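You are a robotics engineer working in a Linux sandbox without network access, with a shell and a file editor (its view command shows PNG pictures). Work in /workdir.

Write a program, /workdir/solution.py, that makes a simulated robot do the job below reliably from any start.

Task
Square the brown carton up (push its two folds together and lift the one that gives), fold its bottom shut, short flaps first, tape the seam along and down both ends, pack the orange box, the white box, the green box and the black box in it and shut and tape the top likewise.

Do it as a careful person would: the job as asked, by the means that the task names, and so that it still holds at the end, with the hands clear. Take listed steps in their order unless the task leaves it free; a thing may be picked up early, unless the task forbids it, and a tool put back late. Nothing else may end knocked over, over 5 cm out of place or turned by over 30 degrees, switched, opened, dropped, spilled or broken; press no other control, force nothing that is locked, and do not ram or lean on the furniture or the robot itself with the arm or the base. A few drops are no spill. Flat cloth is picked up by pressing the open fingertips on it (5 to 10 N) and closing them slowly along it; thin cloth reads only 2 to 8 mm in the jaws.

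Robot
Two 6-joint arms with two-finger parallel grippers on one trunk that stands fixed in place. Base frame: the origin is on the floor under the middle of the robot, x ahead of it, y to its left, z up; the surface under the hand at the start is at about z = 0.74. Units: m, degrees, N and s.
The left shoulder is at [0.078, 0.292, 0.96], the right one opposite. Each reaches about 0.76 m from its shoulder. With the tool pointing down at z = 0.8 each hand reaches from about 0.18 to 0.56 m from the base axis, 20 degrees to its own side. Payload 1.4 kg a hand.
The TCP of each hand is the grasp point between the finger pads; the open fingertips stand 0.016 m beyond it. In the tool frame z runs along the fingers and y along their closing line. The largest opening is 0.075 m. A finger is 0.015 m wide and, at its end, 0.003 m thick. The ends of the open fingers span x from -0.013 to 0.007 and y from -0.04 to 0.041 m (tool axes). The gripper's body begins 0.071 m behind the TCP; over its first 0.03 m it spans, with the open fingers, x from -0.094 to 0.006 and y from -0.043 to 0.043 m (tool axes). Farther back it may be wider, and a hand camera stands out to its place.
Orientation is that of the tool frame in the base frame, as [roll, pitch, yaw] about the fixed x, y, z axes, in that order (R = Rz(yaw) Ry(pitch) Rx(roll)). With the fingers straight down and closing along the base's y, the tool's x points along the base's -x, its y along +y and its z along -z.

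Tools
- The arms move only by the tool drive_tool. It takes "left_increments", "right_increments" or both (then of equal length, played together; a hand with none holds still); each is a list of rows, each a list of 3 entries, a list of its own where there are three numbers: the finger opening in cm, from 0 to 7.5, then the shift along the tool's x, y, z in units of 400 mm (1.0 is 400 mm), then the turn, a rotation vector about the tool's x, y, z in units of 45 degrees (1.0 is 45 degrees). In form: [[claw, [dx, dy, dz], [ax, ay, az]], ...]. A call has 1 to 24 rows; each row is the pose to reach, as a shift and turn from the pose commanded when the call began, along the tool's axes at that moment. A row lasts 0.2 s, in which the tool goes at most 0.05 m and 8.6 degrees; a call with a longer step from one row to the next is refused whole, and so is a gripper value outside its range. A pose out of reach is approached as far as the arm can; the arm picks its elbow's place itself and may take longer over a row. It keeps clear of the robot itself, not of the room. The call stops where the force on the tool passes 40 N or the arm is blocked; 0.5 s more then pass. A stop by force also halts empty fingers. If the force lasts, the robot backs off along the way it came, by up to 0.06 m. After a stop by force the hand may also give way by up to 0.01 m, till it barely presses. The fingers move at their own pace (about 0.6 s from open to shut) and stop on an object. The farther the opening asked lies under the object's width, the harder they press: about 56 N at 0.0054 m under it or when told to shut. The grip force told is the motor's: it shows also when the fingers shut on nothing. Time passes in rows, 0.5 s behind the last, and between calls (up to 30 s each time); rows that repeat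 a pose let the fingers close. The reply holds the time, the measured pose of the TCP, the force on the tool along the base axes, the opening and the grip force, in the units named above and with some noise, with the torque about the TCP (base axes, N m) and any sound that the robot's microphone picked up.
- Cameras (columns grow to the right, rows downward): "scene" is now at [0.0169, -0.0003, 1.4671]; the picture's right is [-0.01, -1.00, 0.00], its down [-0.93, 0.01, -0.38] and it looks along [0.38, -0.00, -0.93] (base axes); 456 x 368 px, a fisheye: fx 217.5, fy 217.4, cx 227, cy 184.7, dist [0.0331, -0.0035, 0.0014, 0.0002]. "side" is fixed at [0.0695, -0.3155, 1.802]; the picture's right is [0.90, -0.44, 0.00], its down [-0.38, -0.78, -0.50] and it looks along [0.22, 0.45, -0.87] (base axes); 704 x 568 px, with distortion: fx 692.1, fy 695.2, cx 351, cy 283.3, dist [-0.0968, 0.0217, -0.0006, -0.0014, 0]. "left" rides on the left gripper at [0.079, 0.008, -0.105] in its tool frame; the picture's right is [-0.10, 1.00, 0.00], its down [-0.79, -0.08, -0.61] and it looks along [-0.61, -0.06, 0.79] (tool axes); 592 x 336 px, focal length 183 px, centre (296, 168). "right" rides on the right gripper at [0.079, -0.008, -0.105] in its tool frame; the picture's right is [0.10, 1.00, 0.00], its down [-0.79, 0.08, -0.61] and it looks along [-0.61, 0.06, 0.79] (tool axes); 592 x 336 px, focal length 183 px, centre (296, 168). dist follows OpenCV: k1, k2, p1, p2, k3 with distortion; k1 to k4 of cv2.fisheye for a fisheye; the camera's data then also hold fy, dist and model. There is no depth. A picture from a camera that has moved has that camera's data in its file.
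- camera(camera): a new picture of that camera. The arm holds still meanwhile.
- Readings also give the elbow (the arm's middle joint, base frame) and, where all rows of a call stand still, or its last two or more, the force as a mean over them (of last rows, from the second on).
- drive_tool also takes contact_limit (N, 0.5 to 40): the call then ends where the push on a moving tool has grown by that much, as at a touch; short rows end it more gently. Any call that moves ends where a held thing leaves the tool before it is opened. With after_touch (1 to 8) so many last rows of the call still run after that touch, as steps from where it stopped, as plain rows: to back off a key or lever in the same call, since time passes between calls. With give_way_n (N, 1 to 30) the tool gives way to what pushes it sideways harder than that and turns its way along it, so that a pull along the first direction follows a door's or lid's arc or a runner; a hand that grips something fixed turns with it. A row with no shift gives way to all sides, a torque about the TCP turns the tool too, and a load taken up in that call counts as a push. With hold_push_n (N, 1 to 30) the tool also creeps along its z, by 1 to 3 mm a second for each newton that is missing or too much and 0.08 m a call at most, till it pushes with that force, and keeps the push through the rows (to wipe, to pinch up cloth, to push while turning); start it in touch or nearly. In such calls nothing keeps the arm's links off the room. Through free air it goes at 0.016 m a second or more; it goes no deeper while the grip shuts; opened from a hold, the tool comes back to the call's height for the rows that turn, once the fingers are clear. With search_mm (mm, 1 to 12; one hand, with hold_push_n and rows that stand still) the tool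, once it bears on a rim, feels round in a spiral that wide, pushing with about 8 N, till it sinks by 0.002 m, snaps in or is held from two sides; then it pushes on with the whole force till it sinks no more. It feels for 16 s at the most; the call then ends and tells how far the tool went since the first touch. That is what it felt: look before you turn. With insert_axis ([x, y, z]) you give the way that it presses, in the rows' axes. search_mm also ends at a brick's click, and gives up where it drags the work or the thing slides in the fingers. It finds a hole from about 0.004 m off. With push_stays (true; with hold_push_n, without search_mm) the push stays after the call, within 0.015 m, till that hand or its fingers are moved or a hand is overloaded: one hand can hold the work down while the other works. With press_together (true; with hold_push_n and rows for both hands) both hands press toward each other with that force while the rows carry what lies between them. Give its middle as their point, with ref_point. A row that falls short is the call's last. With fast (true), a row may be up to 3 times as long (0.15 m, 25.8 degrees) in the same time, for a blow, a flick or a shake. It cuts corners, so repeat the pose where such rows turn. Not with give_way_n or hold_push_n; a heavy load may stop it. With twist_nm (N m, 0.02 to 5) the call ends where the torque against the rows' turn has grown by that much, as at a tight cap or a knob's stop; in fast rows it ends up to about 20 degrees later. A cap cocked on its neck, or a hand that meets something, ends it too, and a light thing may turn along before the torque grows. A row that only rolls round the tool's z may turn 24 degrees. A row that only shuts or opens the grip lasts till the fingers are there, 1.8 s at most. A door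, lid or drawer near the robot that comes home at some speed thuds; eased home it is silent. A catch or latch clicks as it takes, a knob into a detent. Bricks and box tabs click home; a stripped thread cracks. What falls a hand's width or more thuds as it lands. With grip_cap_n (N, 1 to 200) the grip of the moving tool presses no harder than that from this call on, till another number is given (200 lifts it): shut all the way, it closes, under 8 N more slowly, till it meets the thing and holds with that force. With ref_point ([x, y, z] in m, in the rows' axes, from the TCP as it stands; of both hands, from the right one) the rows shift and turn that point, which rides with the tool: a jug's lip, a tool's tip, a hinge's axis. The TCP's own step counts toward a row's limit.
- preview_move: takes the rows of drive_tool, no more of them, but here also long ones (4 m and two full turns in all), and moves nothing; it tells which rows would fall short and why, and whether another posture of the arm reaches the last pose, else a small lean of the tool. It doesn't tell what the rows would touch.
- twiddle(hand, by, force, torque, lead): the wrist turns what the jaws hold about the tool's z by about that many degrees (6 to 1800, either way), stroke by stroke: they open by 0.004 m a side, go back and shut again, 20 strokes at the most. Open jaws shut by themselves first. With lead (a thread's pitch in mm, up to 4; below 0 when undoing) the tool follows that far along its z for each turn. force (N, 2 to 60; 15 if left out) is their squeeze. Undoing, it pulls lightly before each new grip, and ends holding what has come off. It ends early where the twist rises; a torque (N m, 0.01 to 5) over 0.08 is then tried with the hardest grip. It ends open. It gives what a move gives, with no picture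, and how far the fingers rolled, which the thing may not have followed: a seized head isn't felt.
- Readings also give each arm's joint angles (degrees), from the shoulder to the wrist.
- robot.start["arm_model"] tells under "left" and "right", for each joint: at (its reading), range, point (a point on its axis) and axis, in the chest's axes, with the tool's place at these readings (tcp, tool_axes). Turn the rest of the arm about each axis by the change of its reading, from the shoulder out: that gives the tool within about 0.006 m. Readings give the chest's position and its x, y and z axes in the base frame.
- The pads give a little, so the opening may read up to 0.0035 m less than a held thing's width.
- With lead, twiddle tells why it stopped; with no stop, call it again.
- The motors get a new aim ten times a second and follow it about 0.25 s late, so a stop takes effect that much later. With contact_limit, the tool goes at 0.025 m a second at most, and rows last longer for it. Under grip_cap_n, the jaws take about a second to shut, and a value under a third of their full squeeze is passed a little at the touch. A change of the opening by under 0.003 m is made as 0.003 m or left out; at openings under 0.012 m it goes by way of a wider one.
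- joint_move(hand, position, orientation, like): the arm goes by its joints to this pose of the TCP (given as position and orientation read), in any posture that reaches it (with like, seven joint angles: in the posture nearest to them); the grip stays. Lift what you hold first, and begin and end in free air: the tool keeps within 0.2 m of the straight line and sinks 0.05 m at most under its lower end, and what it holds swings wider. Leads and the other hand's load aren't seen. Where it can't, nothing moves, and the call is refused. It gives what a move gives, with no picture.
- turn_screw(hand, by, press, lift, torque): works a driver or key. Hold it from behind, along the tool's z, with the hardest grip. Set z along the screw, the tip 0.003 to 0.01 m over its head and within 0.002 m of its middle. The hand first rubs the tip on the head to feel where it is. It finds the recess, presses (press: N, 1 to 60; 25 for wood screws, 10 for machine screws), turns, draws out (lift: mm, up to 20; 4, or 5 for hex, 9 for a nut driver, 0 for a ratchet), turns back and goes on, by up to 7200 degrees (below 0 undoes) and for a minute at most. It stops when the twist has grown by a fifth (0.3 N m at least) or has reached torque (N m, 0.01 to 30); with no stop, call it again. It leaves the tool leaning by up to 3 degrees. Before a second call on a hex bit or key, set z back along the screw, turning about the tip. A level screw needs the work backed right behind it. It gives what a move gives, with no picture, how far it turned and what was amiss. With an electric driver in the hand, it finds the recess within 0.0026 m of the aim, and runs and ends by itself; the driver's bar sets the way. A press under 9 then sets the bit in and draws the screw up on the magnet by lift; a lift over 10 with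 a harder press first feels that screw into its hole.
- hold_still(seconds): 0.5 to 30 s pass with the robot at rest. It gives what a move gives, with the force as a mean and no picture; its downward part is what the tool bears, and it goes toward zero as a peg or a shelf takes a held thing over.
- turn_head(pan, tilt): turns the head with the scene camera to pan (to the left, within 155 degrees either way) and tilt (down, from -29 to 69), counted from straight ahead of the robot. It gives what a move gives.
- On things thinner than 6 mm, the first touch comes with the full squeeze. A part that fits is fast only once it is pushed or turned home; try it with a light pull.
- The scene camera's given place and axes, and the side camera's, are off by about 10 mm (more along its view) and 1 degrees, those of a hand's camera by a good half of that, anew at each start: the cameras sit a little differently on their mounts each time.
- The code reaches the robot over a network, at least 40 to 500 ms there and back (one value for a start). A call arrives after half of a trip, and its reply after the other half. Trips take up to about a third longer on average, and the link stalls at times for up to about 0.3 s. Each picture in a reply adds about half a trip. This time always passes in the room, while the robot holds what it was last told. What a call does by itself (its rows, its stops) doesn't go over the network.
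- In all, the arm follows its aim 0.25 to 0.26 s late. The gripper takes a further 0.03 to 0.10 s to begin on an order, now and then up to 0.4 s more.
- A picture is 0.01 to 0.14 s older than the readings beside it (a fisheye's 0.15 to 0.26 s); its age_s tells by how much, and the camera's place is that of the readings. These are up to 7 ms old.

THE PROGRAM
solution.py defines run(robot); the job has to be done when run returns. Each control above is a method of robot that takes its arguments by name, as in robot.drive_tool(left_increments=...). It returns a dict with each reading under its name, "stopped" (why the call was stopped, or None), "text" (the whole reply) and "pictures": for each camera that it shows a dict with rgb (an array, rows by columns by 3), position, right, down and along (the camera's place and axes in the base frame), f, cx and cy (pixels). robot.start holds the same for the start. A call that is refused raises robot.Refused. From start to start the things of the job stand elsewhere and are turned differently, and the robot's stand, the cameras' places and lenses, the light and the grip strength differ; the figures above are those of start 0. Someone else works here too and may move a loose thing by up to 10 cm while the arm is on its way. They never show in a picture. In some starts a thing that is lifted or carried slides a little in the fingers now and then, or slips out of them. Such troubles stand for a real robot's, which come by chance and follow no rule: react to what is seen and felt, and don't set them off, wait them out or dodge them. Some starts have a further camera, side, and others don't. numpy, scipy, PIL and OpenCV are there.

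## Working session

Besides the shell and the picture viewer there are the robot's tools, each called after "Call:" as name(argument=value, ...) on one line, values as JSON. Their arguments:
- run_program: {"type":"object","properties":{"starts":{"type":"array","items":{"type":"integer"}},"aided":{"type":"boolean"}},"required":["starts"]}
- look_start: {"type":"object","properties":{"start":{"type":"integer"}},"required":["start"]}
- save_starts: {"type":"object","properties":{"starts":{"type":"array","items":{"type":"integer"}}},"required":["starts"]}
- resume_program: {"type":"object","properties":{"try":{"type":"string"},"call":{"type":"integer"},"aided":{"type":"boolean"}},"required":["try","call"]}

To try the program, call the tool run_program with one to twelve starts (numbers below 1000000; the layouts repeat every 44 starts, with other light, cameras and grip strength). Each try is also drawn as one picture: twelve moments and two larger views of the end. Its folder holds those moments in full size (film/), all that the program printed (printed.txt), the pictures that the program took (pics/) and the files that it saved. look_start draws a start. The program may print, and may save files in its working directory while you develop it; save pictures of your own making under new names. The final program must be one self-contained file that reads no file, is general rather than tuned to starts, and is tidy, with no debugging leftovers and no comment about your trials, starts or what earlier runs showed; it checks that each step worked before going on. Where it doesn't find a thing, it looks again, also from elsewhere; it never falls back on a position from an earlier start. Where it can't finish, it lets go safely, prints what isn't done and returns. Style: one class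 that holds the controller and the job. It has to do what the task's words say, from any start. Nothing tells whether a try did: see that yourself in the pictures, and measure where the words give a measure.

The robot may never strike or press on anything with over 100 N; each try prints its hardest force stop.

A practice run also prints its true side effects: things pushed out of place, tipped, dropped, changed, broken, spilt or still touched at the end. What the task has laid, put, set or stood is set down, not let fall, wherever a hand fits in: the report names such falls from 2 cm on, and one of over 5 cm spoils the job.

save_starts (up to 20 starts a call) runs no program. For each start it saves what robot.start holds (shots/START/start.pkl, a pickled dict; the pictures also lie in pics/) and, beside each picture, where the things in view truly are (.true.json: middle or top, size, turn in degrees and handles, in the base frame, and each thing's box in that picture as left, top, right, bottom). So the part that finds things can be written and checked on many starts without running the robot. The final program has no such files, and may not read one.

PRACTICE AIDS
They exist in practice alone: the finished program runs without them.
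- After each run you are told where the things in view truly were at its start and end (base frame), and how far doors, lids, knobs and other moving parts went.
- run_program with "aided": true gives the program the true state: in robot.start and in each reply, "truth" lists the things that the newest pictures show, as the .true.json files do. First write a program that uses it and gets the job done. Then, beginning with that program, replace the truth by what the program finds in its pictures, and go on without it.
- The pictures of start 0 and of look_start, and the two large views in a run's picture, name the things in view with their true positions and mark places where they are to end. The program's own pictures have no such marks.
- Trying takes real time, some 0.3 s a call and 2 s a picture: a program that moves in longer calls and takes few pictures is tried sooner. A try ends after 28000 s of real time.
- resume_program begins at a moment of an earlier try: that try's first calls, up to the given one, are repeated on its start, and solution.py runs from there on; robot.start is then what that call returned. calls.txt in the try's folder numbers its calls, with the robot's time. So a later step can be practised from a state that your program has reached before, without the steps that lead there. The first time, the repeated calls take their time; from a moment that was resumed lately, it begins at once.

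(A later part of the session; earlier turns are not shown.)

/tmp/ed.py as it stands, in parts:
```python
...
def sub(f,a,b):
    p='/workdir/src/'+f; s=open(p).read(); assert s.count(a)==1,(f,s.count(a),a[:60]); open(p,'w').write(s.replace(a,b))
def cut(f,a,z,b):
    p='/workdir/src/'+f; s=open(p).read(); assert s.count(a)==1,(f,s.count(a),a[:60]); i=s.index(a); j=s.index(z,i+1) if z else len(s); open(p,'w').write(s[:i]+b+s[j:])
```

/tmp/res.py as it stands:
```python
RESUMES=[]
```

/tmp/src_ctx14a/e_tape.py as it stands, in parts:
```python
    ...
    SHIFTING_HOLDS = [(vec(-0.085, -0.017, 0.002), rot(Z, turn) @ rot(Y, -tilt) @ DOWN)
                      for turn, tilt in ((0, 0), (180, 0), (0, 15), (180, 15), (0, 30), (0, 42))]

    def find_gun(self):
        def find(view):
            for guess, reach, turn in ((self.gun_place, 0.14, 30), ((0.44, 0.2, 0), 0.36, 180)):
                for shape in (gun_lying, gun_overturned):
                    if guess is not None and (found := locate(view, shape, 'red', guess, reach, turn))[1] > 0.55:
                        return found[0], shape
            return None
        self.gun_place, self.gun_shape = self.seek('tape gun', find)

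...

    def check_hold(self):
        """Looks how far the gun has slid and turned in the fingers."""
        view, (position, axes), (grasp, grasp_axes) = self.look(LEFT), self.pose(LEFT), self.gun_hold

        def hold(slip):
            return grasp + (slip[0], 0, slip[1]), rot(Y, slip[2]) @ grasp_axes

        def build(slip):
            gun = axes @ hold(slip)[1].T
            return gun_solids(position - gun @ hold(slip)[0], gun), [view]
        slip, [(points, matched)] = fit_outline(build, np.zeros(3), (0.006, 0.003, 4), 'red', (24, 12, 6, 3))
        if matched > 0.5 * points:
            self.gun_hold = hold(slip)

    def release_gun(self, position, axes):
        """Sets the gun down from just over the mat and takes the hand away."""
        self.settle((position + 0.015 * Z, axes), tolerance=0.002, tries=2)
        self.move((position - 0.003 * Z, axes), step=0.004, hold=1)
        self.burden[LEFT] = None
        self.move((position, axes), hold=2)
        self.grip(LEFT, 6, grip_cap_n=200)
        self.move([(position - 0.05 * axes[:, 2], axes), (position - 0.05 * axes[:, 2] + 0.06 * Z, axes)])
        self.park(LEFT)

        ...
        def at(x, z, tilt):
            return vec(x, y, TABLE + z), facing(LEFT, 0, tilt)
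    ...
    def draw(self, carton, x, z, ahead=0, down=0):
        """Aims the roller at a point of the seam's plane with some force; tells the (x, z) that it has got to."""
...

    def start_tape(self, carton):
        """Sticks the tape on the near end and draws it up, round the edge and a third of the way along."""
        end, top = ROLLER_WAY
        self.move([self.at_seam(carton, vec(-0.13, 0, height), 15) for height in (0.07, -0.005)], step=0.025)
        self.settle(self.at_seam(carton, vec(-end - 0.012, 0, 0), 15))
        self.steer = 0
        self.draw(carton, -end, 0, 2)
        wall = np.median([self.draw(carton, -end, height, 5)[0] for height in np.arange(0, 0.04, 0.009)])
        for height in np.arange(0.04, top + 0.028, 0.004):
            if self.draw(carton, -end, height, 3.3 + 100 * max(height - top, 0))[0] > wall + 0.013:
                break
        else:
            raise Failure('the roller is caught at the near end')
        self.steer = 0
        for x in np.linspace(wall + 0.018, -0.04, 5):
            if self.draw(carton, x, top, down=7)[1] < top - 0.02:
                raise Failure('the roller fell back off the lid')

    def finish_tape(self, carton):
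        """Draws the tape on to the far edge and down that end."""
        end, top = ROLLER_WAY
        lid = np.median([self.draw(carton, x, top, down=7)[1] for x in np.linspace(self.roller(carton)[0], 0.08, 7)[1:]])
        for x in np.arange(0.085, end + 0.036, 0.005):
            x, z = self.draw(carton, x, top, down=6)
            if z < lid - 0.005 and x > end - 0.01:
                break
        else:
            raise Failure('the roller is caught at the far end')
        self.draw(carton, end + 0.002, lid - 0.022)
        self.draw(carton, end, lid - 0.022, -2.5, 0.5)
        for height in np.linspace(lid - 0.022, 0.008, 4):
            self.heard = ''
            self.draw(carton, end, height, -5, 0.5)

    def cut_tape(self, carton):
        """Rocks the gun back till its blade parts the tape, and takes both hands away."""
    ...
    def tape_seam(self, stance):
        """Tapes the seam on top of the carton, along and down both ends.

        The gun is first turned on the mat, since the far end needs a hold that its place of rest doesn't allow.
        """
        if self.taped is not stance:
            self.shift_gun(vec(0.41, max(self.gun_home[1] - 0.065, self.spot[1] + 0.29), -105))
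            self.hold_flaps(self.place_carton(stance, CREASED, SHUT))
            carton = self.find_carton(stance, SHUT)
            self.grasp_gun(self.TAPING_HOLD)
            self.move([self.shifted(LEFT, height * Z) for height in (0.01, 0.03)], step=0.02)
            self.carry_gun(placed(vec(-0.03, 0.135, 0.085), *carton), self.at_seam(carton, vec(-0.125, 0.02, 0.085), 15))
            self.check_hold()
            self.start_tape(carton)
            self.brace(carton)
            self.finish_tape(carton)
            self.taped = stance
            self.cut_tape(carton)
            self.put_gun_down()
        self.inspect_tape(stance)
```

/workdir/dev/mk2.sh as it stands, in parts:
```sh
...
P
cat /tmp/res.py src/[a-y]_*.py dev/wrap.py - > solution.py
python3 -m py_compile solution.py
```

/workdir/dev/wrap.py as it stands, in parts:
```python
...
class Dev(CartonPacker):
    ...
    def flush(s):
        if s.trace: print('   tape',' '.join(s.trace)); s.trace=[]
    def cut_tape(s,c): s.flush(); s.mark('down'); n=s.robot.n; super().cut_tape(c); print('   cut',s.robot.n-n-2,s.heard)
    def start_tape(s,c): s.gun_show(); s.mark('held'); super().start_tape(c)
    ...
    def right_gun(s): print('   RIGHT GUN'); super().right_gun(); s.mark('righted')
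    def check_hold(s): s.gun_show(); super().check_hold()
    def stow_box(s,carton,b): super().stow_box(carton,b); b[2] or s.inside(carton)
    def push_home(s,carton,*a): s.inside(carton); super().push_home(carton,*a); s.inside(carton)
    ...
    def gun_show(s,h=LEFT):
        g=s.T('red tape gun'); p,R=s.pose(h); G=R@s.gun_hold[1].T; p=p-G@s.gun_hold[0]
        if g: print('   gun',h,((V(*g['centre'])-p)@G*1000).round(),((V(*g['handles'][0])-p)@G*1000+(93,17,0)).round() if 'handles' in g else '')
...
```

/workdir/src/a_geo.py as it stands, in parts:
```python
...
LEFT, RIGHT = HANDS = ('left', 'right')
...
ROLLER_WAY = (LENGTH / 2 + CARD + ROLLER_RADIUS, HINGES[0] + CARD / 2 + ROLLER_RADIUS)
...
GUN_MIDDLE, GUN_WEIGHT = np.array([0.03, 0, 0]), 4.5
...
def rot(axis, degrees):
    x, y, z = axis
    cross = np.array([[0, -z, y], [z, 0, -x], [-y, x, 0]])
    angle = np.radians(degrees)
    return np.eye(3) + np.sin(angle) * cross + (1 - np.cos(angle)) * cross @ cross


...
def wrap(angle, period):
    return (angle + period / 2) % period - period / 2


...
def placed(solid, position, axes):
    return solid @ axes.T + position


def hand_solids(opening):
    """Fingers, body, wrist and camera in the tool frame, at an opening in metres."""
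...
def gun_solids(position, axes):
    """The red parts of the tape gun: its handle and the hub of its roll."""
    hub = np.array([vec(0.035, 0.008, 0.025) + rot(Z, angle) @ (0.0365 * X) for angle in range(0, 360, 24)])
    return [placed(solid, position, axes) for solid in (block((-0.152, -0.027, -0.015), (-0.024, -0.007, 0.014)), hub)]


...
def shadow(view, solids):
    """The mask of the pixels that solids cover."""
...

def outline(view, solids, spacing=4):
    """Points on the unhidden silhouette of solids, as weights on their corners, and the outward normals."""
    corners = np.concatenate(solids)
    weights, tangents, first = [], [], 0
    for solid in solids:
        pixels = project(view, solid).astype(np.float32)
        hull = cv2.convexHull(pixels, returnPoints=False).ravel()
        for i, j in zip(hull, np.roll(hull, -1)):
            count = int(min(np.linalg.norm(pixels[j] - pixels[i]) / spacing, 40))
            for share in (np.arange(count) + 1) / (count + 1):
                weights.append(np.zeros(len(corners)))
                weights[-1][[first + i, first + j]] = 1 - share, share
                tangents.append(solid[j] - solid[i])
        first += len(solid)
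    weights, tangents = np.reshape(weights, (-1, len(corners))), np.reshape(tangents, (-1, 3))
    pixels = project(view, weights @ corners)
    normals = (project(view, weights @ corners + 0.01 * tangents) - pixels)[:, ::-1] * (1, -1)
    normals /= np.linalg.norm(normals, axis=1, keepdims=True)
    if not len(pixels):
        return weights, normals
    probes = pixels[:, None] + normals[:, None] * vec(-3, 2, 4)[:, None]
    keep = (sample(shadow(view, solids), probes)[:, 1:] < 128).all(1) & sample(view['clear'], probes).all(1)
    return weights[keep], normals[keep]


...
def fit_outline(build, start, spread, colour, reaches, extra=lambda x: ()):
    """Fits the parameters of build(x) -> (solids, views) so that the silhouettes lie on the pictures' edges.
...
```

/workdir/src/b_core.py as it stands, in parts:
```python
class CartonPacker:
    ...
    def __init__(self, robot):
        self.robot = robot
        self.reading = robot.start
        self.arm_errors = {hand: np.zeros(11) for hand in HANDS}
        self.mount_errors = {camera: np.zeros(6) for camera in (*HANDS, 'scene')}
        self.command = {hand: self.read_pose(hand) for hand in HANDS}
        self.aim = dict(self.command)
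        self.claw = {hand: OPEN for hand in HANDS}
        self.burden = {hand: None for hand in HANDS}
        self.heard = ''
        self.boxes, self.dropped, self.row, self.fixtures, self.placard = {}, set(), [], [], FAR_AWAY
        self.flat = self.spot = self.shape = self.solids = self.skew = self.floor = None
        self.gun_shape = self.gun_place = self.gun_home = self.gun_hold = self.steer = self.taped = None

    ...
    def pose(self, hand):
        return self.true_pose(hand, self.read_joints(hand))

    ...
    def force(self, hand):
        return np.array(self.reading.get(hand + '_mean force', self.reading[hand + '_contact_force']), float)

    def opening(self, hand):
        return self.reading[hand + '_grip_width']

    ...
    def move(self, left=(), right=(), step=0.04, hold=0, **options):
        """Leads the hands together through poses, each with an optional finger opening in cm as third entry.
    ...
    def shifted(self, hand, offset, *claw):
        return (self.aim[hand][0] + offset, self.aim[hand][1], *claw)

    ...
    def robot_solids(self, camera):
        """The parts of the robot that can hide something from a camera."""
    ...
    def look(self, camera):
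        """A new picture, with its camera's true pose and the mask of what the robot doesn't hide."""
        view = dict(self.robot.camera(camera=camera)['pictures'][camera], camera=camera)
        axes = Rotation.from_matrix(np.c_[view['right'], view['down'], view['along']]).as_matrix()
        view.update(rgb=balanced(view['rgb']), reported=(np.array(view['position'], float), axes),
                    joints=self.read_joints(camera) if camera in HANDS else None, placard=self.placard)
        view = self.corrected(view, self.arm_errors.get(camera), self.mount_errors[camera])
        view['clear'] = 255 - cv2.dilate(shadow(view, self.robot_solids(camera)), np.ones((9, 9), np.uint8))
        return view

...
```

View /tmp/a.png

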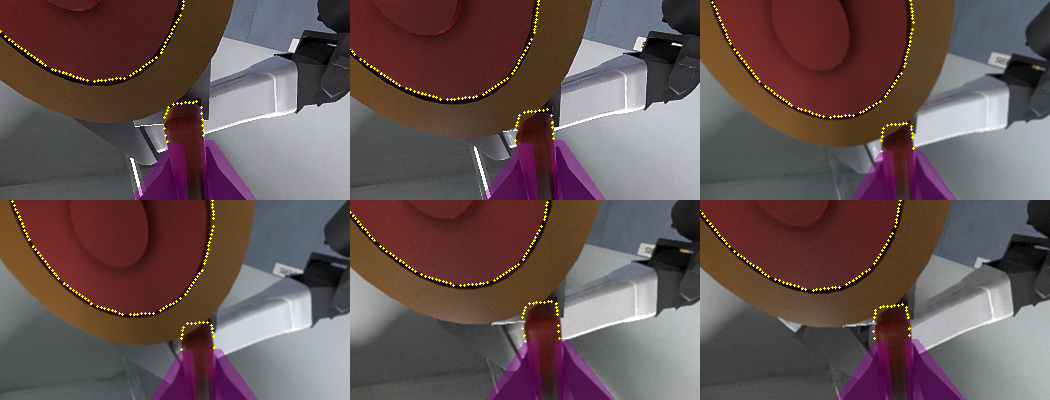

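```bash
cd /workdir && for s in 29 41 9 20; do grep -E '^   tape' runs/080_start$s/log.txt | cut -c1-520; done
```

```text
   tape -108,-1,-8/-4,-5 -104,-2,-8/-5,-4 -104,-6,3/-6,-8* -103,-5,15/-6,-7* -103,-1,23/-6,-6 -103,-1,32/-5,-7* -105,0,36/-3,-7 -105,0,40/-2,-6 -104,-1,45/-3,-6 -97,-4,53/-3,-5 -79,-4,61/1,-4 -76,-3,54/-2,5* -72,-1,54/-1,4 -63,0,54/-1,2* -53,1,54/-2,2 -42,1,54/-2,4* -23,3,54/-2,4* -5,2,54/-2,2* 16,2,54/-2,3* 41,1,54/0,3* 63,1,54/-1,3* 86,-1,54/-2,1* 89,0,55/-3,-1 95,0,55/-4,0 110,2,44/-4,-5 119,-2,29/-3,-4 107,3,29/4,-5 104,4,28/4,-4* 103,3,23/4,-2* 103,2,16/3,-2! 102,-2,15/5,1
   tape -108,-2,2/-3,-4 -103,-2,2/-5,-5* -103,-5,15/-6,-7* -104,-4,25/-4,-8 -103,-2,34/-5,-7* -102,-3,46/-4,-5 -99,-4,53/0,-4 -96,-3,58/-3,-5 -85,-1,61/0,-6 -79,3,54/-1,1* -77,2,55/-2,2 -68,2,54/-1,2* -57,0,54/-2,2* -46,1,55/-1,2 -32,1,54/-2,2* -10,0,55/-2,1* 11,0,54/-3,2* 36,-2,55/-3,0* 61,-2,55/-3,1* 84,-2,55/-2,2* 89,-1,55/-2,0 94,-1,55/-4,0 106,0,48/-3,-3 116,-1,34/-3,-3 107,1,33/3,-4 104,2,33/5,-3* 103,2,26/4,-2 103,1,18/3,-2* 103,0,10/6,-2
   tape -105,-3,5/-2,-4 -102,-2,5/-4,-3 -100,-7,17/-3,-8* -99,-4,27/-3,-7 -98,-2,38/-3,-7* -96,-2,50/-4,-6 -96,0,51/-3,-5 -95,0,56/-1,-5 -83,-1,61/0,-6 -76,5,53/-2,0* -74,4,53/-1,3 -67,3,53/-1,1* -59,0,53/-1,3 -49,0,53/-2,2* -33,0,53/-1,1* -13,1,53/-3,0* 12,-1,53/-2,0* 35,-2,53/-4,-1* 56,-2,53/-3,0* 81,-3,53/-5,1* 89,-3,53/-5,-1 95,-2,53/-3,-3 103,0,53/-4,-2 111,1,47/-4,-4 115,-3,32/-3,-4 111,1,29/6,-3 108,2,29/5,-5* 107,2,25/6,-2 107,1,18/5,-2* 107,1,12/6,0!
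   tape -103,-2,2/-2,-4 -100,-3,2/-4,-5 -98,-8,16/-6,-8* -98,-4,27/-4,-7* -98,-2,36/-6,-7 -93,-5,50/-3,-5 -86,-4,57/0,-5* -84,0,59/-1,-5 -75,2,55/-1,1 -73,2,54/-1,2 -63,1,54/-2,2* -57,0,54/-2,2 -47,0,54/-2,2* -33,1,54/-2,3* -11,1,54/-1,2* 12,0,54/-2,1* 37,-2,54/-2,1* 63,-1,53/-4,1* 86,-3,53/-3,0* 90,-2,54/-3,-1 95,-1,54/-4,-1 100,0,54/-4,-1 112,0,50/-2,-4 117,2,47/-3,-4 120,-2,32/-3,-3 115,1,28/6,-4 112,2,29/3,-5* 111,2,25/4,-3 111,1,16/5,-3* 111,-1,13/6,0!
   tape -111,1,1/-3,-3 -107,-2,3/-6,-4* -105,-7,15/-5,-6* -104,-5,27/-5,-7 -103,-3,36/-5,-6* -102,-1,45/-5,-6 -103,1,49/-2,-6 -102,0,54/-2,-6 -101,0,56/-3,-6 -83,-2,63/0,-6 -79,6,56/0,2* -77,5,56/-1,4 -70,1,56/-2,3* -59,0,56/-2,1* -48,0,56/-1,2 -34,0,56/-1,4* -13,0,56/-2,0* 7,0,56/-3,2* 30,0,56/-2,2* 59,-2,57/-4,1* 80,-2,57/-3,1* 85,-1,57/-3,0* 91,-1,57/-4,0 95,0,57/-4,-1 110,3,46/-4,-4 116,-3,34/-2,-2 107,2,32/6,-5 104,3,32/5,-4* 103,2,27/4,-2* 103,1,18/4,-2 102,0,11/5,-3*!
   tape -110,-1,1/-3,-4 -106,-3,3/-7,-3* -106,-8,16/-4,-7* -105,-7,29/-4,-7* -105,-3,38/-6,-6 -101,-4,51/-4,-4* -92,-6,59/-2,-4 -86,4,55/0,2 -80,3,55/-1,2 -69,2,55/-1,1* -58,2,55/-1,4* -46,2,55/-1,2* -32,1,55/-2,4* -9,1,56/-2,2* 12,1,56/-1,2* 34,0,56/-2,2* 59,-2,56/-3,1* 81,-3,56/-2,1* 88,-1,57/-3,0 93,0,57/-2,0 97,-1,57/-4,0 110,3,47/-2,-2 114,-3,36/-3,-4 107,0,36/2,-3 105,1,34/5,-4* 104,2,28/5,-2* 103,2,20/5,-2 103,-1,16/5,1!
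   tape -109,-2,4/-3,-4 -107,-2,5/-3,-5* -104,-6,17/-5,-6* -103,-4,27/-4,-6 -101,-2,35/-5,-7* -101,-1,44/-5,-7 -102,1,47/-4,-7 -102,0,52/-2,-6* -102,1,54/-3,-6 -96,-3,62/-1,-3 -82,-2,65/0,-5 -79,3,56/0,1 -76,2,56/-1,2 -68,2,56/-2,1* -58,1,56/-2,2 -48,0,56/-3,1* -36,0,55/-2,2* -14,0,56/-2,2* 6,0,56/-3,2* 32,-2,56/-2,2* 59,-2,56/-3,1* 80,-2,56/-5,2* 85,-1,56/-4,-1 90,0,56/-3,-1 95,0,56/-5,0 109,1,48/-4,-4 115,-1,33/-3,-4 108,1,31/4,-4 105,2,30/5,-3* 105,2,25/4,-3* 104,1,18/3,-3 104,-1,16/3,1!
```

```bash
cd /workdir && python3 - <<'P'
exec(open('/workdir/dev/ed.py').read())
E='e_tape.py'; B='b_core.py'
cut(E,'    def check_hold(self):','    def release_gun','''    def slipped(self, slip):
        """The taping hold after the gun has slid along and across the fingers and turned between them."""
        grasp, axes = self.TAPING_HOLD
        return grasp + (slip[0], 0, slip[1]), rot(Y, slip[2]) @ axes

    def see_slip(self):
        """The slip that the hand's camera shows, which includes that camera's own errors; NaN if it is unclear."""
        view, (position, axes) = self.look(LEFT), self.pose(LEFT)
        view['clear'] = unhidden(view, [placed(solid, position, axes) for solid in hand_solids(self.opening(LEFT))[:3]])

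        def build(slip):
            grasp, grasp_axes = self.slipped(slip)
            return gun_solids(position - axes @ grasp_axes.T @ grasp, axes @ grasp_axes.T), [view]
        slip, [(points, matched)] = fit_outline(build, np.zeros(3), (0.006, 0.004, 4), 'red', (24, 12, 6, 3))
        return slip if matched > 0.35 * points else slip * np.nan

''')
sub(E,'''            self.move([self.shifted(LEFT, height * Z) for height in (0.01, 0.03)], step=0.02)
''','''            at_first = self.see_slip()
            self.move([self.shifted(LEFT, height * Z) for height in (0.01, 0.03)], step=0.02)
''')
sub(E,"            self.check_hold()\n","            self.gun_hold = self.slipped(np.nan_to_num(self.see_slip() - at_first))\n")
sub(B,"255 - cv2.dilate(shadow(view, self.robot_solids(camera)), np.ones((9, 9), np.uint8))","unhidden(view, self.robot_solids(camera))")
sub('a_geo.py','''def outline(view''','''def unhidden(view, solids):
    """The mask of the pixels that lie well clear of solids."""
    return 255 - cv2.dilate(shadow(view, solids), np.ones((9, 9), np.uint8))


def outline(view''')
sub(E,'''    def start_tape(self, carton):''','''    def draw_on_lid(self, carton, x):
        """Draws the roller to some x and adjusts its push on the lid; tells the height that it is at."""
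        z = self.draw(carton, x, ROLLER_WAY[1], down=self.press)[1]
        self.press = np.clip(self.press + 0.35 * (self.LID_PUSH - GUN_WEIGHT - self.force(LEFT)[2]), 5, 12)
        return z

    def start_tape(self, carton):''')
sub(E,'''        self.steer = 0
        for x in np.linspace(wall + 0.018, -0.04, 5):
            if self.draw(carton, x, top, down=7)[1] < top - 0.02:''','''        self.steer, self.press = 0, self.LID_PUSH
        for x in np.linspace(wall + 0.018, -0.04, 5):
            if self.draw_on_lid(carton, x) < top - 0.022:''')
sub(E,"self.draw(carton, x, top, down=7)[1] for x in","self.draw_on_lid(carton, x) for x in")
sub(E,'''            x, z = self.draw(carton, x, top, down=6)
            if z < lid - 0.005 and x > end - 0.01:''','''            x, z = self.draw(carton, x, top, down=self.press - 1)
            if x > end - 0.01 and (lid - z) / 0.005 - self.force(LEFT)[2] / 6 > 1.25:''')
sub(E,'''    def find_gun(self):''','''    LID_PUSH = 7

    def find_gun(self):''')
sub(E,'''(0, 42))]

    LID_PUSH''','''(0, 42))]
    LID_PUSH''')
sub(B,"self.gun_hold = self.steer = self.taped = None","self.gun_hold = self.steer = self.press = self.taped = None")
s=open('dev/wrap.py').read()
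s=s.replace("    def check_hold(s): s.gun_show(); super().check_hold()\n","    def see_slip(s): s.gun_show(); return super().see_slip()\n")
s=s.replace("def cut_tape(s,c): s.flush();","def cut_tape(s,c): s.trace.append('press %.1f'%s.press); s.flush();")
open('dev/wrap.py','w').write(s)
P
python3 dev/hist.py 80 29 281 286 | cut -c1-130;python3 dev/hist.py 80 29 328 339 | cut -c1-130; grep -n -B3 -A3 "black right.*False" runs/080_start29/log.txt | cut -c1-120;  grep -n -B4 -A2 "white right.*False" runs/080_start20/log.txt | cut -c1-120
```

```text
281 drive t474 l[0.156, 0.519, 1.003] F[1, 1, 0] r[0.448, -0.037, 0.8] F[-6, -2, 4]    
282 drive t475 l[0.156, 0.519, 1.003] F[0, 1, 0] r[0.467, -0.044, 0.802] F[-4, -1, 0]    
283 drive t477 l[0.156, 0.519, 1.003] F[0, 0, 0] r[0.448, -0.032, 0.784] F[0, -11, 34]    
284 drive t478 l[0.156, 0.519, 1.003] F[0, 0, 0] r[0.456, -0.009, 0.797] F[1, -9, 31]    
285 drive t480 l[0.156, 0.519, 1.003] F[0, 0, 0] r[0.453, -0.009, 0.795] F[-1, -2, 11]    
286 drive t481 l[0.156, 0.519, 1.003] F[0, 0, 0] r[0.452, -0.016, 0.905] F[0, 0, -1]    
328 drive t553 l[0.444, 0.15, 0.772] F[-2, 1, 0] r[0.445, -0.214, 0.767] F[-4, 0, 1]    
329 drive t555 l[0.446, 0.15, 0.755] F[-2, 4, 13] r[0.439, -0.214, 0.753] F[0, -4, 16]    
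330 drive t556 l[0.446, 0.15, 0.757] F[2, 2, 5] r[0.44, -0.214, 0.755] F[3, 0, 1]    
331 drive t557 l[0.446, 0.148, 0.757] F[0, 4, 7] r[0.44, -0.213, 0.756] F[3, -1, 0]    
332 drive t558 l[0.446, 0.148, 0.757] F[2, 6, 6] r[0.439, -0.209, 0.758] F[3, -1, -2]    
333 drive t559 l[0.446, 0.147, 0.758] F[1, 7, 8] r[0.439, -0.205, 0.758] F[2, 0, -1]    
334 drive t561 l[0.448, 0.129, 0.761] F[-2, 7, 1] r[0.439, -0.194, 0.76] F[1, -8, -1]    
335 drive t563 l[0.449, 0.128, 0.761] F[1, 10, 3] r[0.441, -0.191, 0.792] F[2, -10, 0]    
336 drive t565 l[0.449, 0.125, 0.761] F[1, 19, 5] r[0.44, -0.188, 0.794] F[0, -18, 0]    
337 drive t567 l[0.449, 0.123, 0.761] F[-4, 26, 5] r[0.44, -0.186, 0.795] F[1, -27, 2]    
338 drive t571 l[0.449, 0.146, 0.756] F[0, 6, 6] r[0.435, -0.159, 0.856] F[-1, -16, 2]    
339 drive t574 l[0.449, 0.133, 0.76] F[-1, 3, 1] r[0.44, -0.192, 0.768] F[0, -2, 1]    
34-#232 STOPPED stopped in row 2 (left hand): the force on the tool passed its limit at 40 N (the readings are from afte
35-#240 STOPPED stopped in row 2 (left hand): the force on the tool passed its limit at 40 N (the readings are from afte
36-   pick black left [48.    16.    -0.01   0.018] 0.049 True
37:   pick black right [0.    0.    0.    0.014] 0.0749 False
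38-#284 STOPPED stopped in row 1 (right hand): the force on the tool passed its limit at 40 N (the readings are from aft
39-   pick black right [28.     0.    -0.006  0.014] 0.0464 True
40-== MARK lined call 306 t=516
80-#460 FAILED white | a box did not go into its place | stow_box<stow_box<load_box<pack_box
81-#460  l[0.153 0.533 1.002] F[0. 0. 0.] r[ 0.391 -0.302  0.878] F[ 1. -1. -1.] backB=90 leftB=90 rightB=94 [0.336, 0.0
82-   carton [ 0.366 -0.048 23.117  3.757] 0.98 {'upper': (0, 0, 0, 0)}
83-   BRING BACK
84:   pick white right [0.    0.    0.    0.014] 0.0749 False
85-   pick white right [0.    0.    0.    0.014] 0.0463 True
86-   carton [ 0.366 -0.048 23.121  3.794] 0.98 {'upper': (0, 0, 0, 0)}
```

```bash
cd /workdir && wc -l src/*.py && cat dev/mk2.sh && dev/mk2.sh < /dev/null && python3 -m py_compile solution.py && echo ok && (timeout 550 python3 dev/dry2.py 2>&1 | tail -15)
```

```text
   505 src/a_geo.py
   300 src/b_core.py
    81 src/c_calib.py
   348 src/d_makeup.py
   277 src/e_tape.py
   330 src/f_boxes.py
    52 src/g_job.py
     3 src/z_end.py
  1896 total
#!/bin/bash
# usage: mk2.sh [run/start call|mark]... < body (defines main(b))
cd /workdir
python3 - "$@" > /tmp/res.py <<'P'
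import sys,pickle,base64,glob,json
R=[]
for r,c in zip(sys.argv[1::2],sys.argv[2::2]):
    a=r.split("/"); d=glob.glob("/workdir/runs/%03d_start%s"%(int(a[0]),a[1] if len(a)>1 else "*"))[0]; f=open(d+'/states.pkl','rb'); got=None
    try:
        while True:
            x=pickle.load(f)
            if str(x['n'])==c or x['step']==c: got=x
    except EOFError: pass
    t=[x['r'].get('clock') for x in map(json.loads,open(d+'/calls.jsonl')) if x['n']==got['n']][0]
    R.append((t,base64.b64encode(pickle.dumps(got)).decode())); print('resume',d.split('/')[-1],'call',got['n'],t,file=sys.stderr)
print('RESUMES=%r'%R)
P
cat /tmp/res.py src/[a-y]_*.py dev/wrap.py - > solution.py
python3 -m py_compile solution.py
ok
0.382 -0.04 25 stand 99/18 g99 p14 | short 6/14 g50 p31 | long 18/8 g26 p109 | hold 99/10 g99 p110 | carry 19/99 g52 p95 | tape 28/6 g28 p55 | down 18/99 g99 p102 | hold 99/18 g99 p109 | carry 19/99 g52 p77 | tape 24/18 g28 p25 | down 18/99 g99 p102 | roll 18/18 g69 p-7 | pack [5, 3, 6, 8, 3, 10] 99/3 g99 p113 | top 7/7 g24 p-9
0.382 -0.11 25 stand 99/17 g99 p14 | short 14/18 g44 p30 | long 18/2 g26 p108 | hold 99/5 g99 p110 | carry 19/99 g57 p100 | tape 38/4 g28 p55 | down 18/99 g99 p95 | hold 99/18 g99 p108 | carry 19/99 g51 p77 | tape 27/10 g28 p25 | down 18/99 g99 p95 | roll 12/12 g67 p-7 | pack [5, 3, 6, 8, 3, 10] 99/3 g99 p113 | top 14/6 g22 p-9
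0.362 -0.04 30 stand 99/18 g99 p4 | short 6/18 g50 p30 | long 18/6 g27 p41 | hold 99/8 g99 p110 | carry 19/99 g51 p95 | tape 34/5 g28 p51 | down 18/99 g99 p102 | hold 99/18 g99 p108 | carry 19/99 g51 p77 | tape 24/15 g28 p2 | down 18/99 g99 p102 | roll 9/18 g68 p-20 | pack [5, 3, 6, 8, 3, 10] 99/3 g99 p113 | top 7/7 g24 p-13
0.402 -0.04 20 stand 99/18 g99 p23 | short 10/9 g43 p51 | long 18/7 g26 p109 | hold 99/12 g99 p111 | carry 19/99 g62 p95 | tape 22/10 g28 p61 | down 18/99 g99 p102 | hold 99/18 g99 p110 | carry 19/99 g54 p81 | tape 22/18 g28 p50 | down 18/99 g99 p102 | roll 18/18 g69 p42 | pack [5, 3, 6, 8, 3, 10] 99/0 g99 p113 | top 12/10 g24 p-4
```

```bash
cd /workdir && cp -r src /tmp/src_ctx15a && cat src/f_boxes.py
```

```text
    # ---- The boxes. A box's place is its (x, y, yaw, underside). ----

    def find_row(self, view):
        """Places for the boxes side by side, on a bare stretch of the bench to the right of the mat."""
        places = level_grid(0.36, -0.48, TABLE, 80, 0.005)
        bare = is_colour(cv2.blur(sample(view['rgb'], project(view, places)), (3, 3)), 'grey')
        free = (cv2.blur(bare.astype(np.float32), (79, 25)) > 0.99) & (np.abs(places[..., 0] - 0.36) < 0.07)
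        if not free.any():
            raise Failure('there is no room for the boxes')
        x, y, _ = min(places[free], key=lambda place: 3 * abs(place[0] - 0.41) + abs(place[1] + 0.42))
        return [vec(x, y + 0.115 - 0.08 * i, 0, TABLE) for i in range(len(BOXES))]

    def find_box(self, colour, view, guess, reach, turn=90):
        """A box's place in a picture, within some reach of a guess, or None."""
        sizes = [BOX] + [BOX_ON_SIDE] * (colour in self.dropped)
        found, score = max((fit_box(view, colour, guess, reach, turn, size) for size in sizes), key=lambda fit: fit[1])
        if score < (0.62 if colour == 'white' else 0.48):
            return None
        on_flat = self.flat is not None and covers(bounds(self.solids), found)
        return vec(*found[:2], guess[2] + wrap(found[2] - guess[2], 180), TABLE + on_flat * FLAT[2])

    def find_boxes(self, colours):
        """Finds boxes, by preference near where they were last."""
        def find(colour, view):
            last = self.boxes.get(colour)
            searches = [(vec(0.48, -0.03, 0, TABLE), 0.32)] if last is None else [(last, 0.14), (last, 0.22)]
            found = (self.find_box(colour, view, *where) for where in searches)
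            return next((place for place in found if place is not None), None)
        view = self.look('scene')
        for colour in colours:
            place = find(colour, view)
            self.boxes[colour] = self.seek(colour + ' box', functools.partial(find, colour)) if place is None else place

    def take_stock(self):
        """Finds the things on the bench, and chooses where the boxes are to wait and where the carton is to stand."""
        view = self.look('scene')
        self.placard = find_placard(view)
        tote, score = locate(view, functools.partial(box_solids, size=TOTE), 'blue', (0.5, -0.32, 0), 0.15, 10)
        self.find_flat()
        self.find_gun()
        self.gun_home = self.gun_place
        self.find_boxes(BOXES)
        self.fixtures = [self.placard, CHEST_PLATE] + rims(*tote, TOTE) * int(score > 0.4)
        self.row = self.find_row(view)
        self.spot = vec(0.382, np.clip(-0.04, self.gun_home[1] - 0.47, max(self.gun_home[1] - 0.36, -0.11)), 25)

    def obstacles(self, without):
        things = [(place, BOX) for colour, place in self.boxes.items() if colour != without]
        return things + self.fixtures + [((*self.gun_place, TABLE), GUN), bounds(self.solids)]

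    def strain(self, hand, poses, opening, obstacles):
        """A cost for poses that lie near the end of the arm's range or near obstacles; infinite if they can't be had."""
        q = np.array([self.joints_for(hand, pose)[0] for pose in [(poses[0][0] + 0.052 * Z, poses[0][1]), *poses]])
        margin, bend = min((q - RANGES[:, 0]).min(), (RANGES[:, 1] - q).min()), q[:, 2].min() - self.LEAST_BEND
        if margin < 0.5 or bend < 0 or (gap := min(clearance(pose, opening, obstacles) for pose in poses)) < 0.001:
            return np.inf
        return max(1 - margin / 8, 0) * 3 + max(1 - bend / 12, 0) ** 2 * 25 + max(0.008 - gap, 0) * 400

    def at_box(self, box, tilt, lean=0, back=0, height=0.014):
        """The pose of a hand that holds a box across, with its fingertips some way back from the box's middle."""
        frame = rot(Z, box[2])
        return tip_at(vec(*box[:2], box[3] + height) - back * frame[:, 0], frame @ rot(Y, -tilt) @ rot(X, lean) @ DOWN)

    def at_leaning_box(self, box, size, lean, *hold):
        """The same for a box that leans to its right (or left, if negative) on a lower edge."""
        (position, axes), frame = self.at_box(box, *hold), rot(Z, box[2])
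        edge, turn = vec(*box[:2], box[3]) - np.sign(lean) * size[1] / 2 * frame[:, 1], rot(frame[:, 0], lean)
        return edge + turn @ (position - edge), turn @ axes

    def plan_grasps(self, colour, hands):
        """Yields (cost, action) for the ways of picking a box up and moving it."""
        obstacles, tilts = self.obstacles(colour), range(-16 if self.boxes[colour][0] < 0.5 else 0, 53, 4)
        for hand, end, lean, tilt, back in itertools.product(hands, (0, 180), (0, -8, 8, -16, 16), tilts,
                                                             (0, 0.012, 0.024, 0.034)):
            box = self.boxes[colour] + (0, 0, end, 0)
            hold = tilt, lean, back - 0.0002 * abs(tilt), 0.014 + 0.001 * max(tilt - 44, 0)
            cost = abs(tilt) / 50 + abs(lean) / 5 + 60 * back + (hand == LEFT)
            yield (cost + self.strain(hand, [self.at_box(box, *hold)], 0.066, obstacles),
                   functools.partial(self.move_box, colour, hand, box, *hold))

    def plan_turns(self, colour, hands):
        """Yields (cost, action) for the ways of drawing a box's near end round till it points at a hand."""
        (x, y, yaw, base), obstacles = self.boxes[colour], self.obstacles(colour)
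        for hand, lap, tilt, rolled, play in itertools.product(hands, (0, -180, 180), range(10, 62, 4), (0, 1), (1, 0.3)):
            way = vec(x, y) - arm_base(hand)[:2]
            askew = wrap(yaw - bearing(way), 180) + lap
            if 12 < abs(askew) < 115 and np.linalg.norm(way) + 0.021 * np.cos(np.radians(askew)) < 0.716:
                frame, side = rot(Z, bearing(way) + askew), np.sign(askew)
                pivot = vec(x, y, base + BOX[2] - 0.01) + 0.021 * frame[:, 0]
                axes = facing(hand, 0, tilt, bearing(way), 90 * rolled * side * SIDE[hand])
                overhang, poses = 0.01 * np.tan(np.radians(tilt + 14 * rolled)), []
                for turn, gap in [(0, 0.006)] + [(turn, 0) for turn in np.linspace(0, askew - 5 * side, 8)]:
                    out = BOX[1] / 2 + 0.006 + play * (gap + overhang * abs(np.sin(np.radians(askew - turn))))
                    poses.append((*tip_on(pivot + rot(Z, -turn) @ frame @ (-0.047, -side * out, 0), axes), 0))
                cost = tilt / 30 + abs(askew) / 60 + 20 * np.linalg.norm(way) + 5 - 8 * play
                yield (cost + self.strain(hand, poses, 0, obstacles),
                       functools.partial(self.nudge_box, [{hand: pose} for pose in poses]))

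    def plan_draws(self, colour):
        """Yields (cost, action) for drawing a box nearer between the fingertips of both hands."""
        x, y, yaw, base = self.boxes[colour]
        frame, width = rot(Z, wrap(yaw, 90)), BOX[int(abs(wrap(yaw, 180)) < 45)]
        obstacles = self.obstacles(colour)
        way = max(way for way in (0.04, 0.06, 0.08, 0.1)
                  if way == 0.04 or not any(covers(obstacle, vec(x - way - 0.03, y)) for obstacle in obstacles))

        def plans(hand):
            outward = SIDE[hand] * frame[:, 1]
            face = vec(x, y, base + BOX[2] - 0.013) + width / 2 * outward - 0.006 * frame[:, 0]
            other_side = (x, y - 0.486 * SIDE[hand], 0, TABLE), np.ones(3)
            for tilt, swivel, roll in itertools.product(range(38, 70, 4), (10, 20, 30), range(-75, 76, 15)):
                axes = facing(hand, 0, tilt, bearing(face - arm_base(hand)) - swivel * SIDE[hand], roll)
                poses = [(*self.pushing(hand, tip_on(face + gap * outward - drawn * X, axes, outward), -force * outward), 0)
                         for gap, force, drawn in ((0.014, 0, 0), (0, 0, 0), (0, 5, 0), (0, 5, way), (0.014, 0, way))]
                yield abs(roll) / 60 + max(self.strain(hand, poses[:2], 0, obstacles + [other_side]),
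                                           self.strain(hand, poses[2:], 0, obstacles)), poses
        if (left := cheapest(plans(LEFT))) and (right := cheapest(plans(RIGHT))):
            yield (14 + left[0] + right[0],
                   functools.partial(self.nudge_box, [dict(zip(HANDS, poses)) for poses in zip(left[1], right[1])]))

    def above(self, hand, pose):
        """A pose high over another, from which the hand can swing clear of what lies on the bench."""
        return self.reaching(hand, lambda axes: (pose[0] + 0.12 * Z - 0.06 * pose[1][:, 2] * (1, 1, 0), axes), pose[1])

    def descend(self, gap, **poses):
        """Comes down from above to poses, with a stop a gap short of them to get the positions right."""
        def raised(rise):
            return {hand: (pose[0] + rise * Z, pose[1]) for hand, pose in poses.items()}
        self.move(**raised(gap + 0.025))
        self.settle(**raised(gap), tolerance=0.002, tries=2)
        self.move(**raised(0), step=0.007, hold=1)

    def withdraw(self, *hands):
        self.move(**{hand: [self.shifted(hand, 0.05 * Z), self.above(hand, self.aim[hand])] for hand in hands}, step=0.03)

    def nudge_box(self, stages):
        self.swing(**{hand: (*self.above(hand, pose), 0) for hand, pose in stages[0].items()})
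        self.descend(0.018, **stages[0])
        self.follow(stages[:3], step=0.004, hold=3)
        self.follow(stages[3:], step=0.006, hold=1)
        self.withdraw(*stages[0])

    def holds_box(self, hand, *sizes):
        return any(abs(self.opening(hand) - size[1] + 0.001) < 0.005 for size in sizes or (BOX, BOX_ON_SIDE))

    def pick_box(self, colour, hand, box, *hold):
        """Picks a box up, after a last look at it from close by; tells if the hand holds it."""
        self.swing(**{hand: (*self.above(hand, self.at_box(box, *hold)), 6.6)}, hold=2)
        seen = self.find_box(colour, self.look(hand), box, 0.03, 20)
        if seen is None or np.linalg.norm(seen[:2] - box[:2]) > 0.015 + 0.01 * (colour in self.dropped):
            return False
        position, axes = self.at_box(seen, *hold)
        self.descend(0.027, **{hand: self.reaching(hand, functools.partial(tip_at, position + axes @ TIP), axes, 3, 4)})
        if self.tip(hand)[2] < box[3] + hold[3] + 0.009:
            self.grip(hand, 0)
            if self.holds_box(hand):
                self.move(**{hand: self.shifted(hand, 0.07 * Z - 0.06 * (seen[0] - 0.4) * X)}, step=0.025)
                return True
            self.grip(hand, OPEN)
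        self.withdraw(hand)
        return False

    def set_box_down(self, colour, hand, places, tilt, back, height):
        """Carries the held box, low and on the near side of the bench, to the best of some places and sets it down.

        One that was picked up on its side is set down leaning so far that it tips onto its face.
        """
        def pose_for(place, lean):
            across = np.sign(lean) * rot(Z, place[2])[:2, 1]
            box = place + (*(BOX[1] + BOX[2]) / 2 * across, 0, -0.001)
            return self.at_leaning_box(box, BOX_ON_SIDE, lean, tilt, 0, back, height)

        def merit(choice):
            pose = pose_for(*choice)
            return min(self.margin(hand, pose) / 20, clearance(pose, 0.062, self.obstacles(colour)) / 0.01)
        place, lean = max(itertools.product(places, [0] if self.holds_box(hand, BOX) else [-46, 46]), key=merit)
        position, axes = pose_for(place, lean)
        if self.flat is not None and self.tip(hand)[0] > 0.5:
            near = vec(position[0], np.clip(position[1], -0.14, 0.14), position[2] + 0.075)
            self.swing(**{hand: self.reaching(hand, lambda axes: (near, axes), axes)})
        self.move(**{hand: (position + 0.075 * Z, axes)})
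        self.release_box(hand, (position, axes))
        self.boxes[colour] = place.copy() if lean else place
        if not lean:
            self.dropped.discard(colour)

    def release_box(self, hand, pose):
        self.descend(0.012, **{hand: pose})
        flat = self.holds_box(hand, BOX)
        self.grip(hand, 6.2 if flat else 4.6, 3)
        if not flat:
            self.move(**{hand: self.shifted(hand, -0.05 * pose[1][:, 2])}, step=0.01)
        self.withdraw(hand)

    def note_drop(self, colour, hand):
        self.boxes[colour] = vec(*self.tip(hand)[:2], 0, TABLE)
        self.dropped.add(colour)

    def move_box(self, colour, hand, box, tilt, lean, *hold):
        """Takes a box to the row, or to the top of the flat carton if it needs a better grasp."""
        if hand == RIGHT and tilt < 38 or self.flat is None:
            places = [slot for slot in self.row if all(np.linalg.norm(slot[:2] - other[:2]) > 0.06
                                                       for name, other in self.boxes.items() if name != colour)]
        else:
            frame, room = rot(Z, self.flat[2])[:2, :2], FLAT[:2] / 2 - 0.055
            relay = self.flat[:2] + frame @ np.clip(((0.38, -0.02) - self.flat[:2]) @ frame, -room, room)
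            places = [vec(*relay, yaw, TABLE + FLAT[2]) for yaw in range(-40, 31, 10)]
        try:
            if self.pick_box(colour, hand, box, tilt, lean, *hold):
                self.set_box_down(colour, hand, places or self.row, tilt, *hold)
        except Stopped:
            if self.holds_box(hand):
                self.lower(hand, 0.2, 6, 0.005)
            self.note_drop(colour, hand)
            self.grip(hand, OPEN)
            self.withdraw(hand)

    def line_boxes_up(self, colours=BOXES, hands=HANDS):
        """Clears boxes off the mat into a row on the right, within reach for packing."""
        def first(planner, colours, *hands):
            return cheapest(plan for colour in colours for plan in planner(colour, *hands))
        for _ in range(6 * len(colours)):
            waiting = [colour for colour in colours if not any(self.boxes[colour] is slot for slot in self.row)]
            if not waiting:
                return
            self.find_boxes(waiting)
            relayed = [colour for colour in waiting if self.boxes[colour][3] > TABLE or self.boxes[colour][1] < -0.25]
            plans = [first(self.plan_grasps, relayed, [RIGHT]) or first(self.plan_grasps, waiting, hands)]
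            if not plans[0] or plans[0][0] > 10:
                plans += [first(self.plan_turns, waiting, hands), first(self.plan_draws, waiting)]
            if not any(plans):
                raise Failure(f'the {waiting[0]} box is out of reach')
            cheapest(filter(None, plans))[1]()
            self.park(*HANDS)
        raise Failure('the boxes could not be lined up')

    # ---- Packing ----

    # Where the boxes go in the carton: along it, the height under them, and how far they lean as they are let go.
    BERTHS = ((-0.061, 0.009, 18), (0.008, 0.007, 0), (-0.063, 0.044, 19), (-0.003, 0.039, 0))
    PACKING_HOLD = (10, 0, 0.015, 0.019)

    def at_berth(self, carton, along, base, lean):
        """The right hand's pose for a box that lies across the carton, leaning on its far edge."""
        x, y, _ = placed(vec(along, -0.012, 0), *carton)
        return self.at_leaning_box(vec(x, y, bearing(carton[1][:, 1]), TABLE + base), BOX, lean, *self.PACKING_HOLD)

    def over_flaps(self, position, axes):
        return self.reaching(RIGHT, lambda axes: (vec(*position[:2], TABLE + 0.22), axes), axes, 3)

    def stow_box(self, carton, berth):
        """Lowers the held box between the open flaps and lets it go where it touches down."""
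        frame, (position, axes) = carton[1], self.at_berth(carton, *berth)
        inward = 0.001 * berth[2] * frame[:, 0]
        over = self.over_flaps(position + inward, axes)
        beside = placed(vec(-0.08, -0.185, 0), *carton)
        self.move(right=self.reaching(RIGHT, lambda axes: (vec(*beside[:2], TABLE + 0.115), axes), axes), hold=1)
        self.confirm_carton()
        self.move(right=[self.over_flaps(beside, axes), over], hold=1)
        self.move(right=(position + inward + 0.055 * Z, axes), step=0.02)
        self.settle(right=(position + inward / 3 + 0.04 * Z, axes), tolerance=0.002, tries=2)
        self.move(right=(position + 0.014 * Z, axes), step=0.01)
        self.lower(RIGHT, 0.021, 5)
        if not self.holds_box(RIGHT, BOX) or self.pose(RIGHT)[0][2] > position[2] + 0.014:
            raise Failure('a box did not go into its place')
        self.grip(RIGHT, 5.5, 3)
        self.move(right=[self.shifted(RIGHT, -0.04 * axes[:, 2]), (over[0] - 0.03 * Z, over[1])], step=0.015)

    def push_home(self, carton, base):
        """Pushes the box that lies at some height in the near half of the carton up to the near wall."""
        def finger(along, rise=0):
            point = carton[0] * (1, 1, 0) + carton[1] @ (along, -0.018, TABLE + max(base + BOX[2] / 2, 0.033) + rise)
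            return (*tip_at(point, self.at_berth(carton, 0, 0, 15)[1]), 0)
        over, home = (*self.over_flaps(*finger(0.03)[:2]), 0), BOX[1] - LENGTH / 2 + 0.003
        self.swing(right=over)
        self.move(right=finger(0.005, 0.04), step=0.025)
        self.move(right=[finger(-0.005), finger(home)], step=0.008, hold=1)
        self.move(right=[finger(home + 0.015, 0.005), over], step=0.025)

    def lies_in_carton(self, colour):
        """Looks for a box; one that was let go over the carton and shows nowhere else is taken to be in it."""
        try:
            self.find_boxes([colour])
        except Failure:
            if not covers(bounds(self.solids), self.boxes[colour]):
                raise
        return covers(bounds(self.solids), self.boxes[colour])

    def lengthwise(self, colour):
        """A box's place, and the pose of the right hand that takes it there for packing."""
        box = vec(*self.boxes[colour][:2], wrap(self.boxes[colour][2], 180), TABLE)
        return box, self.at_box(box, *self.PACKING_HOLD)

    def bring_back(self, colour, carton):
        """Takes a box that has strayed back to the row, after getting the carton out of the way if need be."""
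        if not cheapest(self.plan_grasps(colour, [RIGHT])):
            self.slide_carton((*carton[0][:2], bearing(carton[1][:, 0])), self.spot + 0.05 * Y, WIDTH, 0.072)
            self.find_carton(upright, ALL_UP)
        self.line_boxes_up([colour], [RIGHT])
        self.find_boxes([colour])

    def load_box(self, colour, carton, berth):
        """Takes a box into the carton, or back to where it lay if it doesn't go in."""
        box, pose = self.lengthwise(colour)
        try:
            picked = self.pick_box(colour, RIGHT, box, *self.PACKING_HOLD)
            if picked:
                self.stow_box(carton, berth)
        except Failure:
            if self.holds_box(RIGHT):
                self.back_off(RIGHT)
                self.swing(right=self.above(RIGHT, pose))
                self.release_box(RIGHT, pose)
            self.note_drop(colour, RIGHT)
            raise
        if not picked:
            raise Failure(f'the {colour} box was missed')

    def pack_box(self, colour, berth):
        carton = self.place_carton(upright, ALL_UP)
        if colour in self.boxes and not self.lies_in_carton(colour):
            if colour in self.dropped or self.strain(RIGHT, self.lengthwise(colour)[1:], 0.066, self.obstacles(colour)) > 2.5:
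                self.bring_back(colour, carton)
                carton = self.place_carton(upright, ALL_UP)
            self.load_box(colour, carton, berth)
        self.boxes.pop(colour, None)
        if berth[2]:
            self.push_home(carton, berth[1])
        self.park(RIGHT)
```

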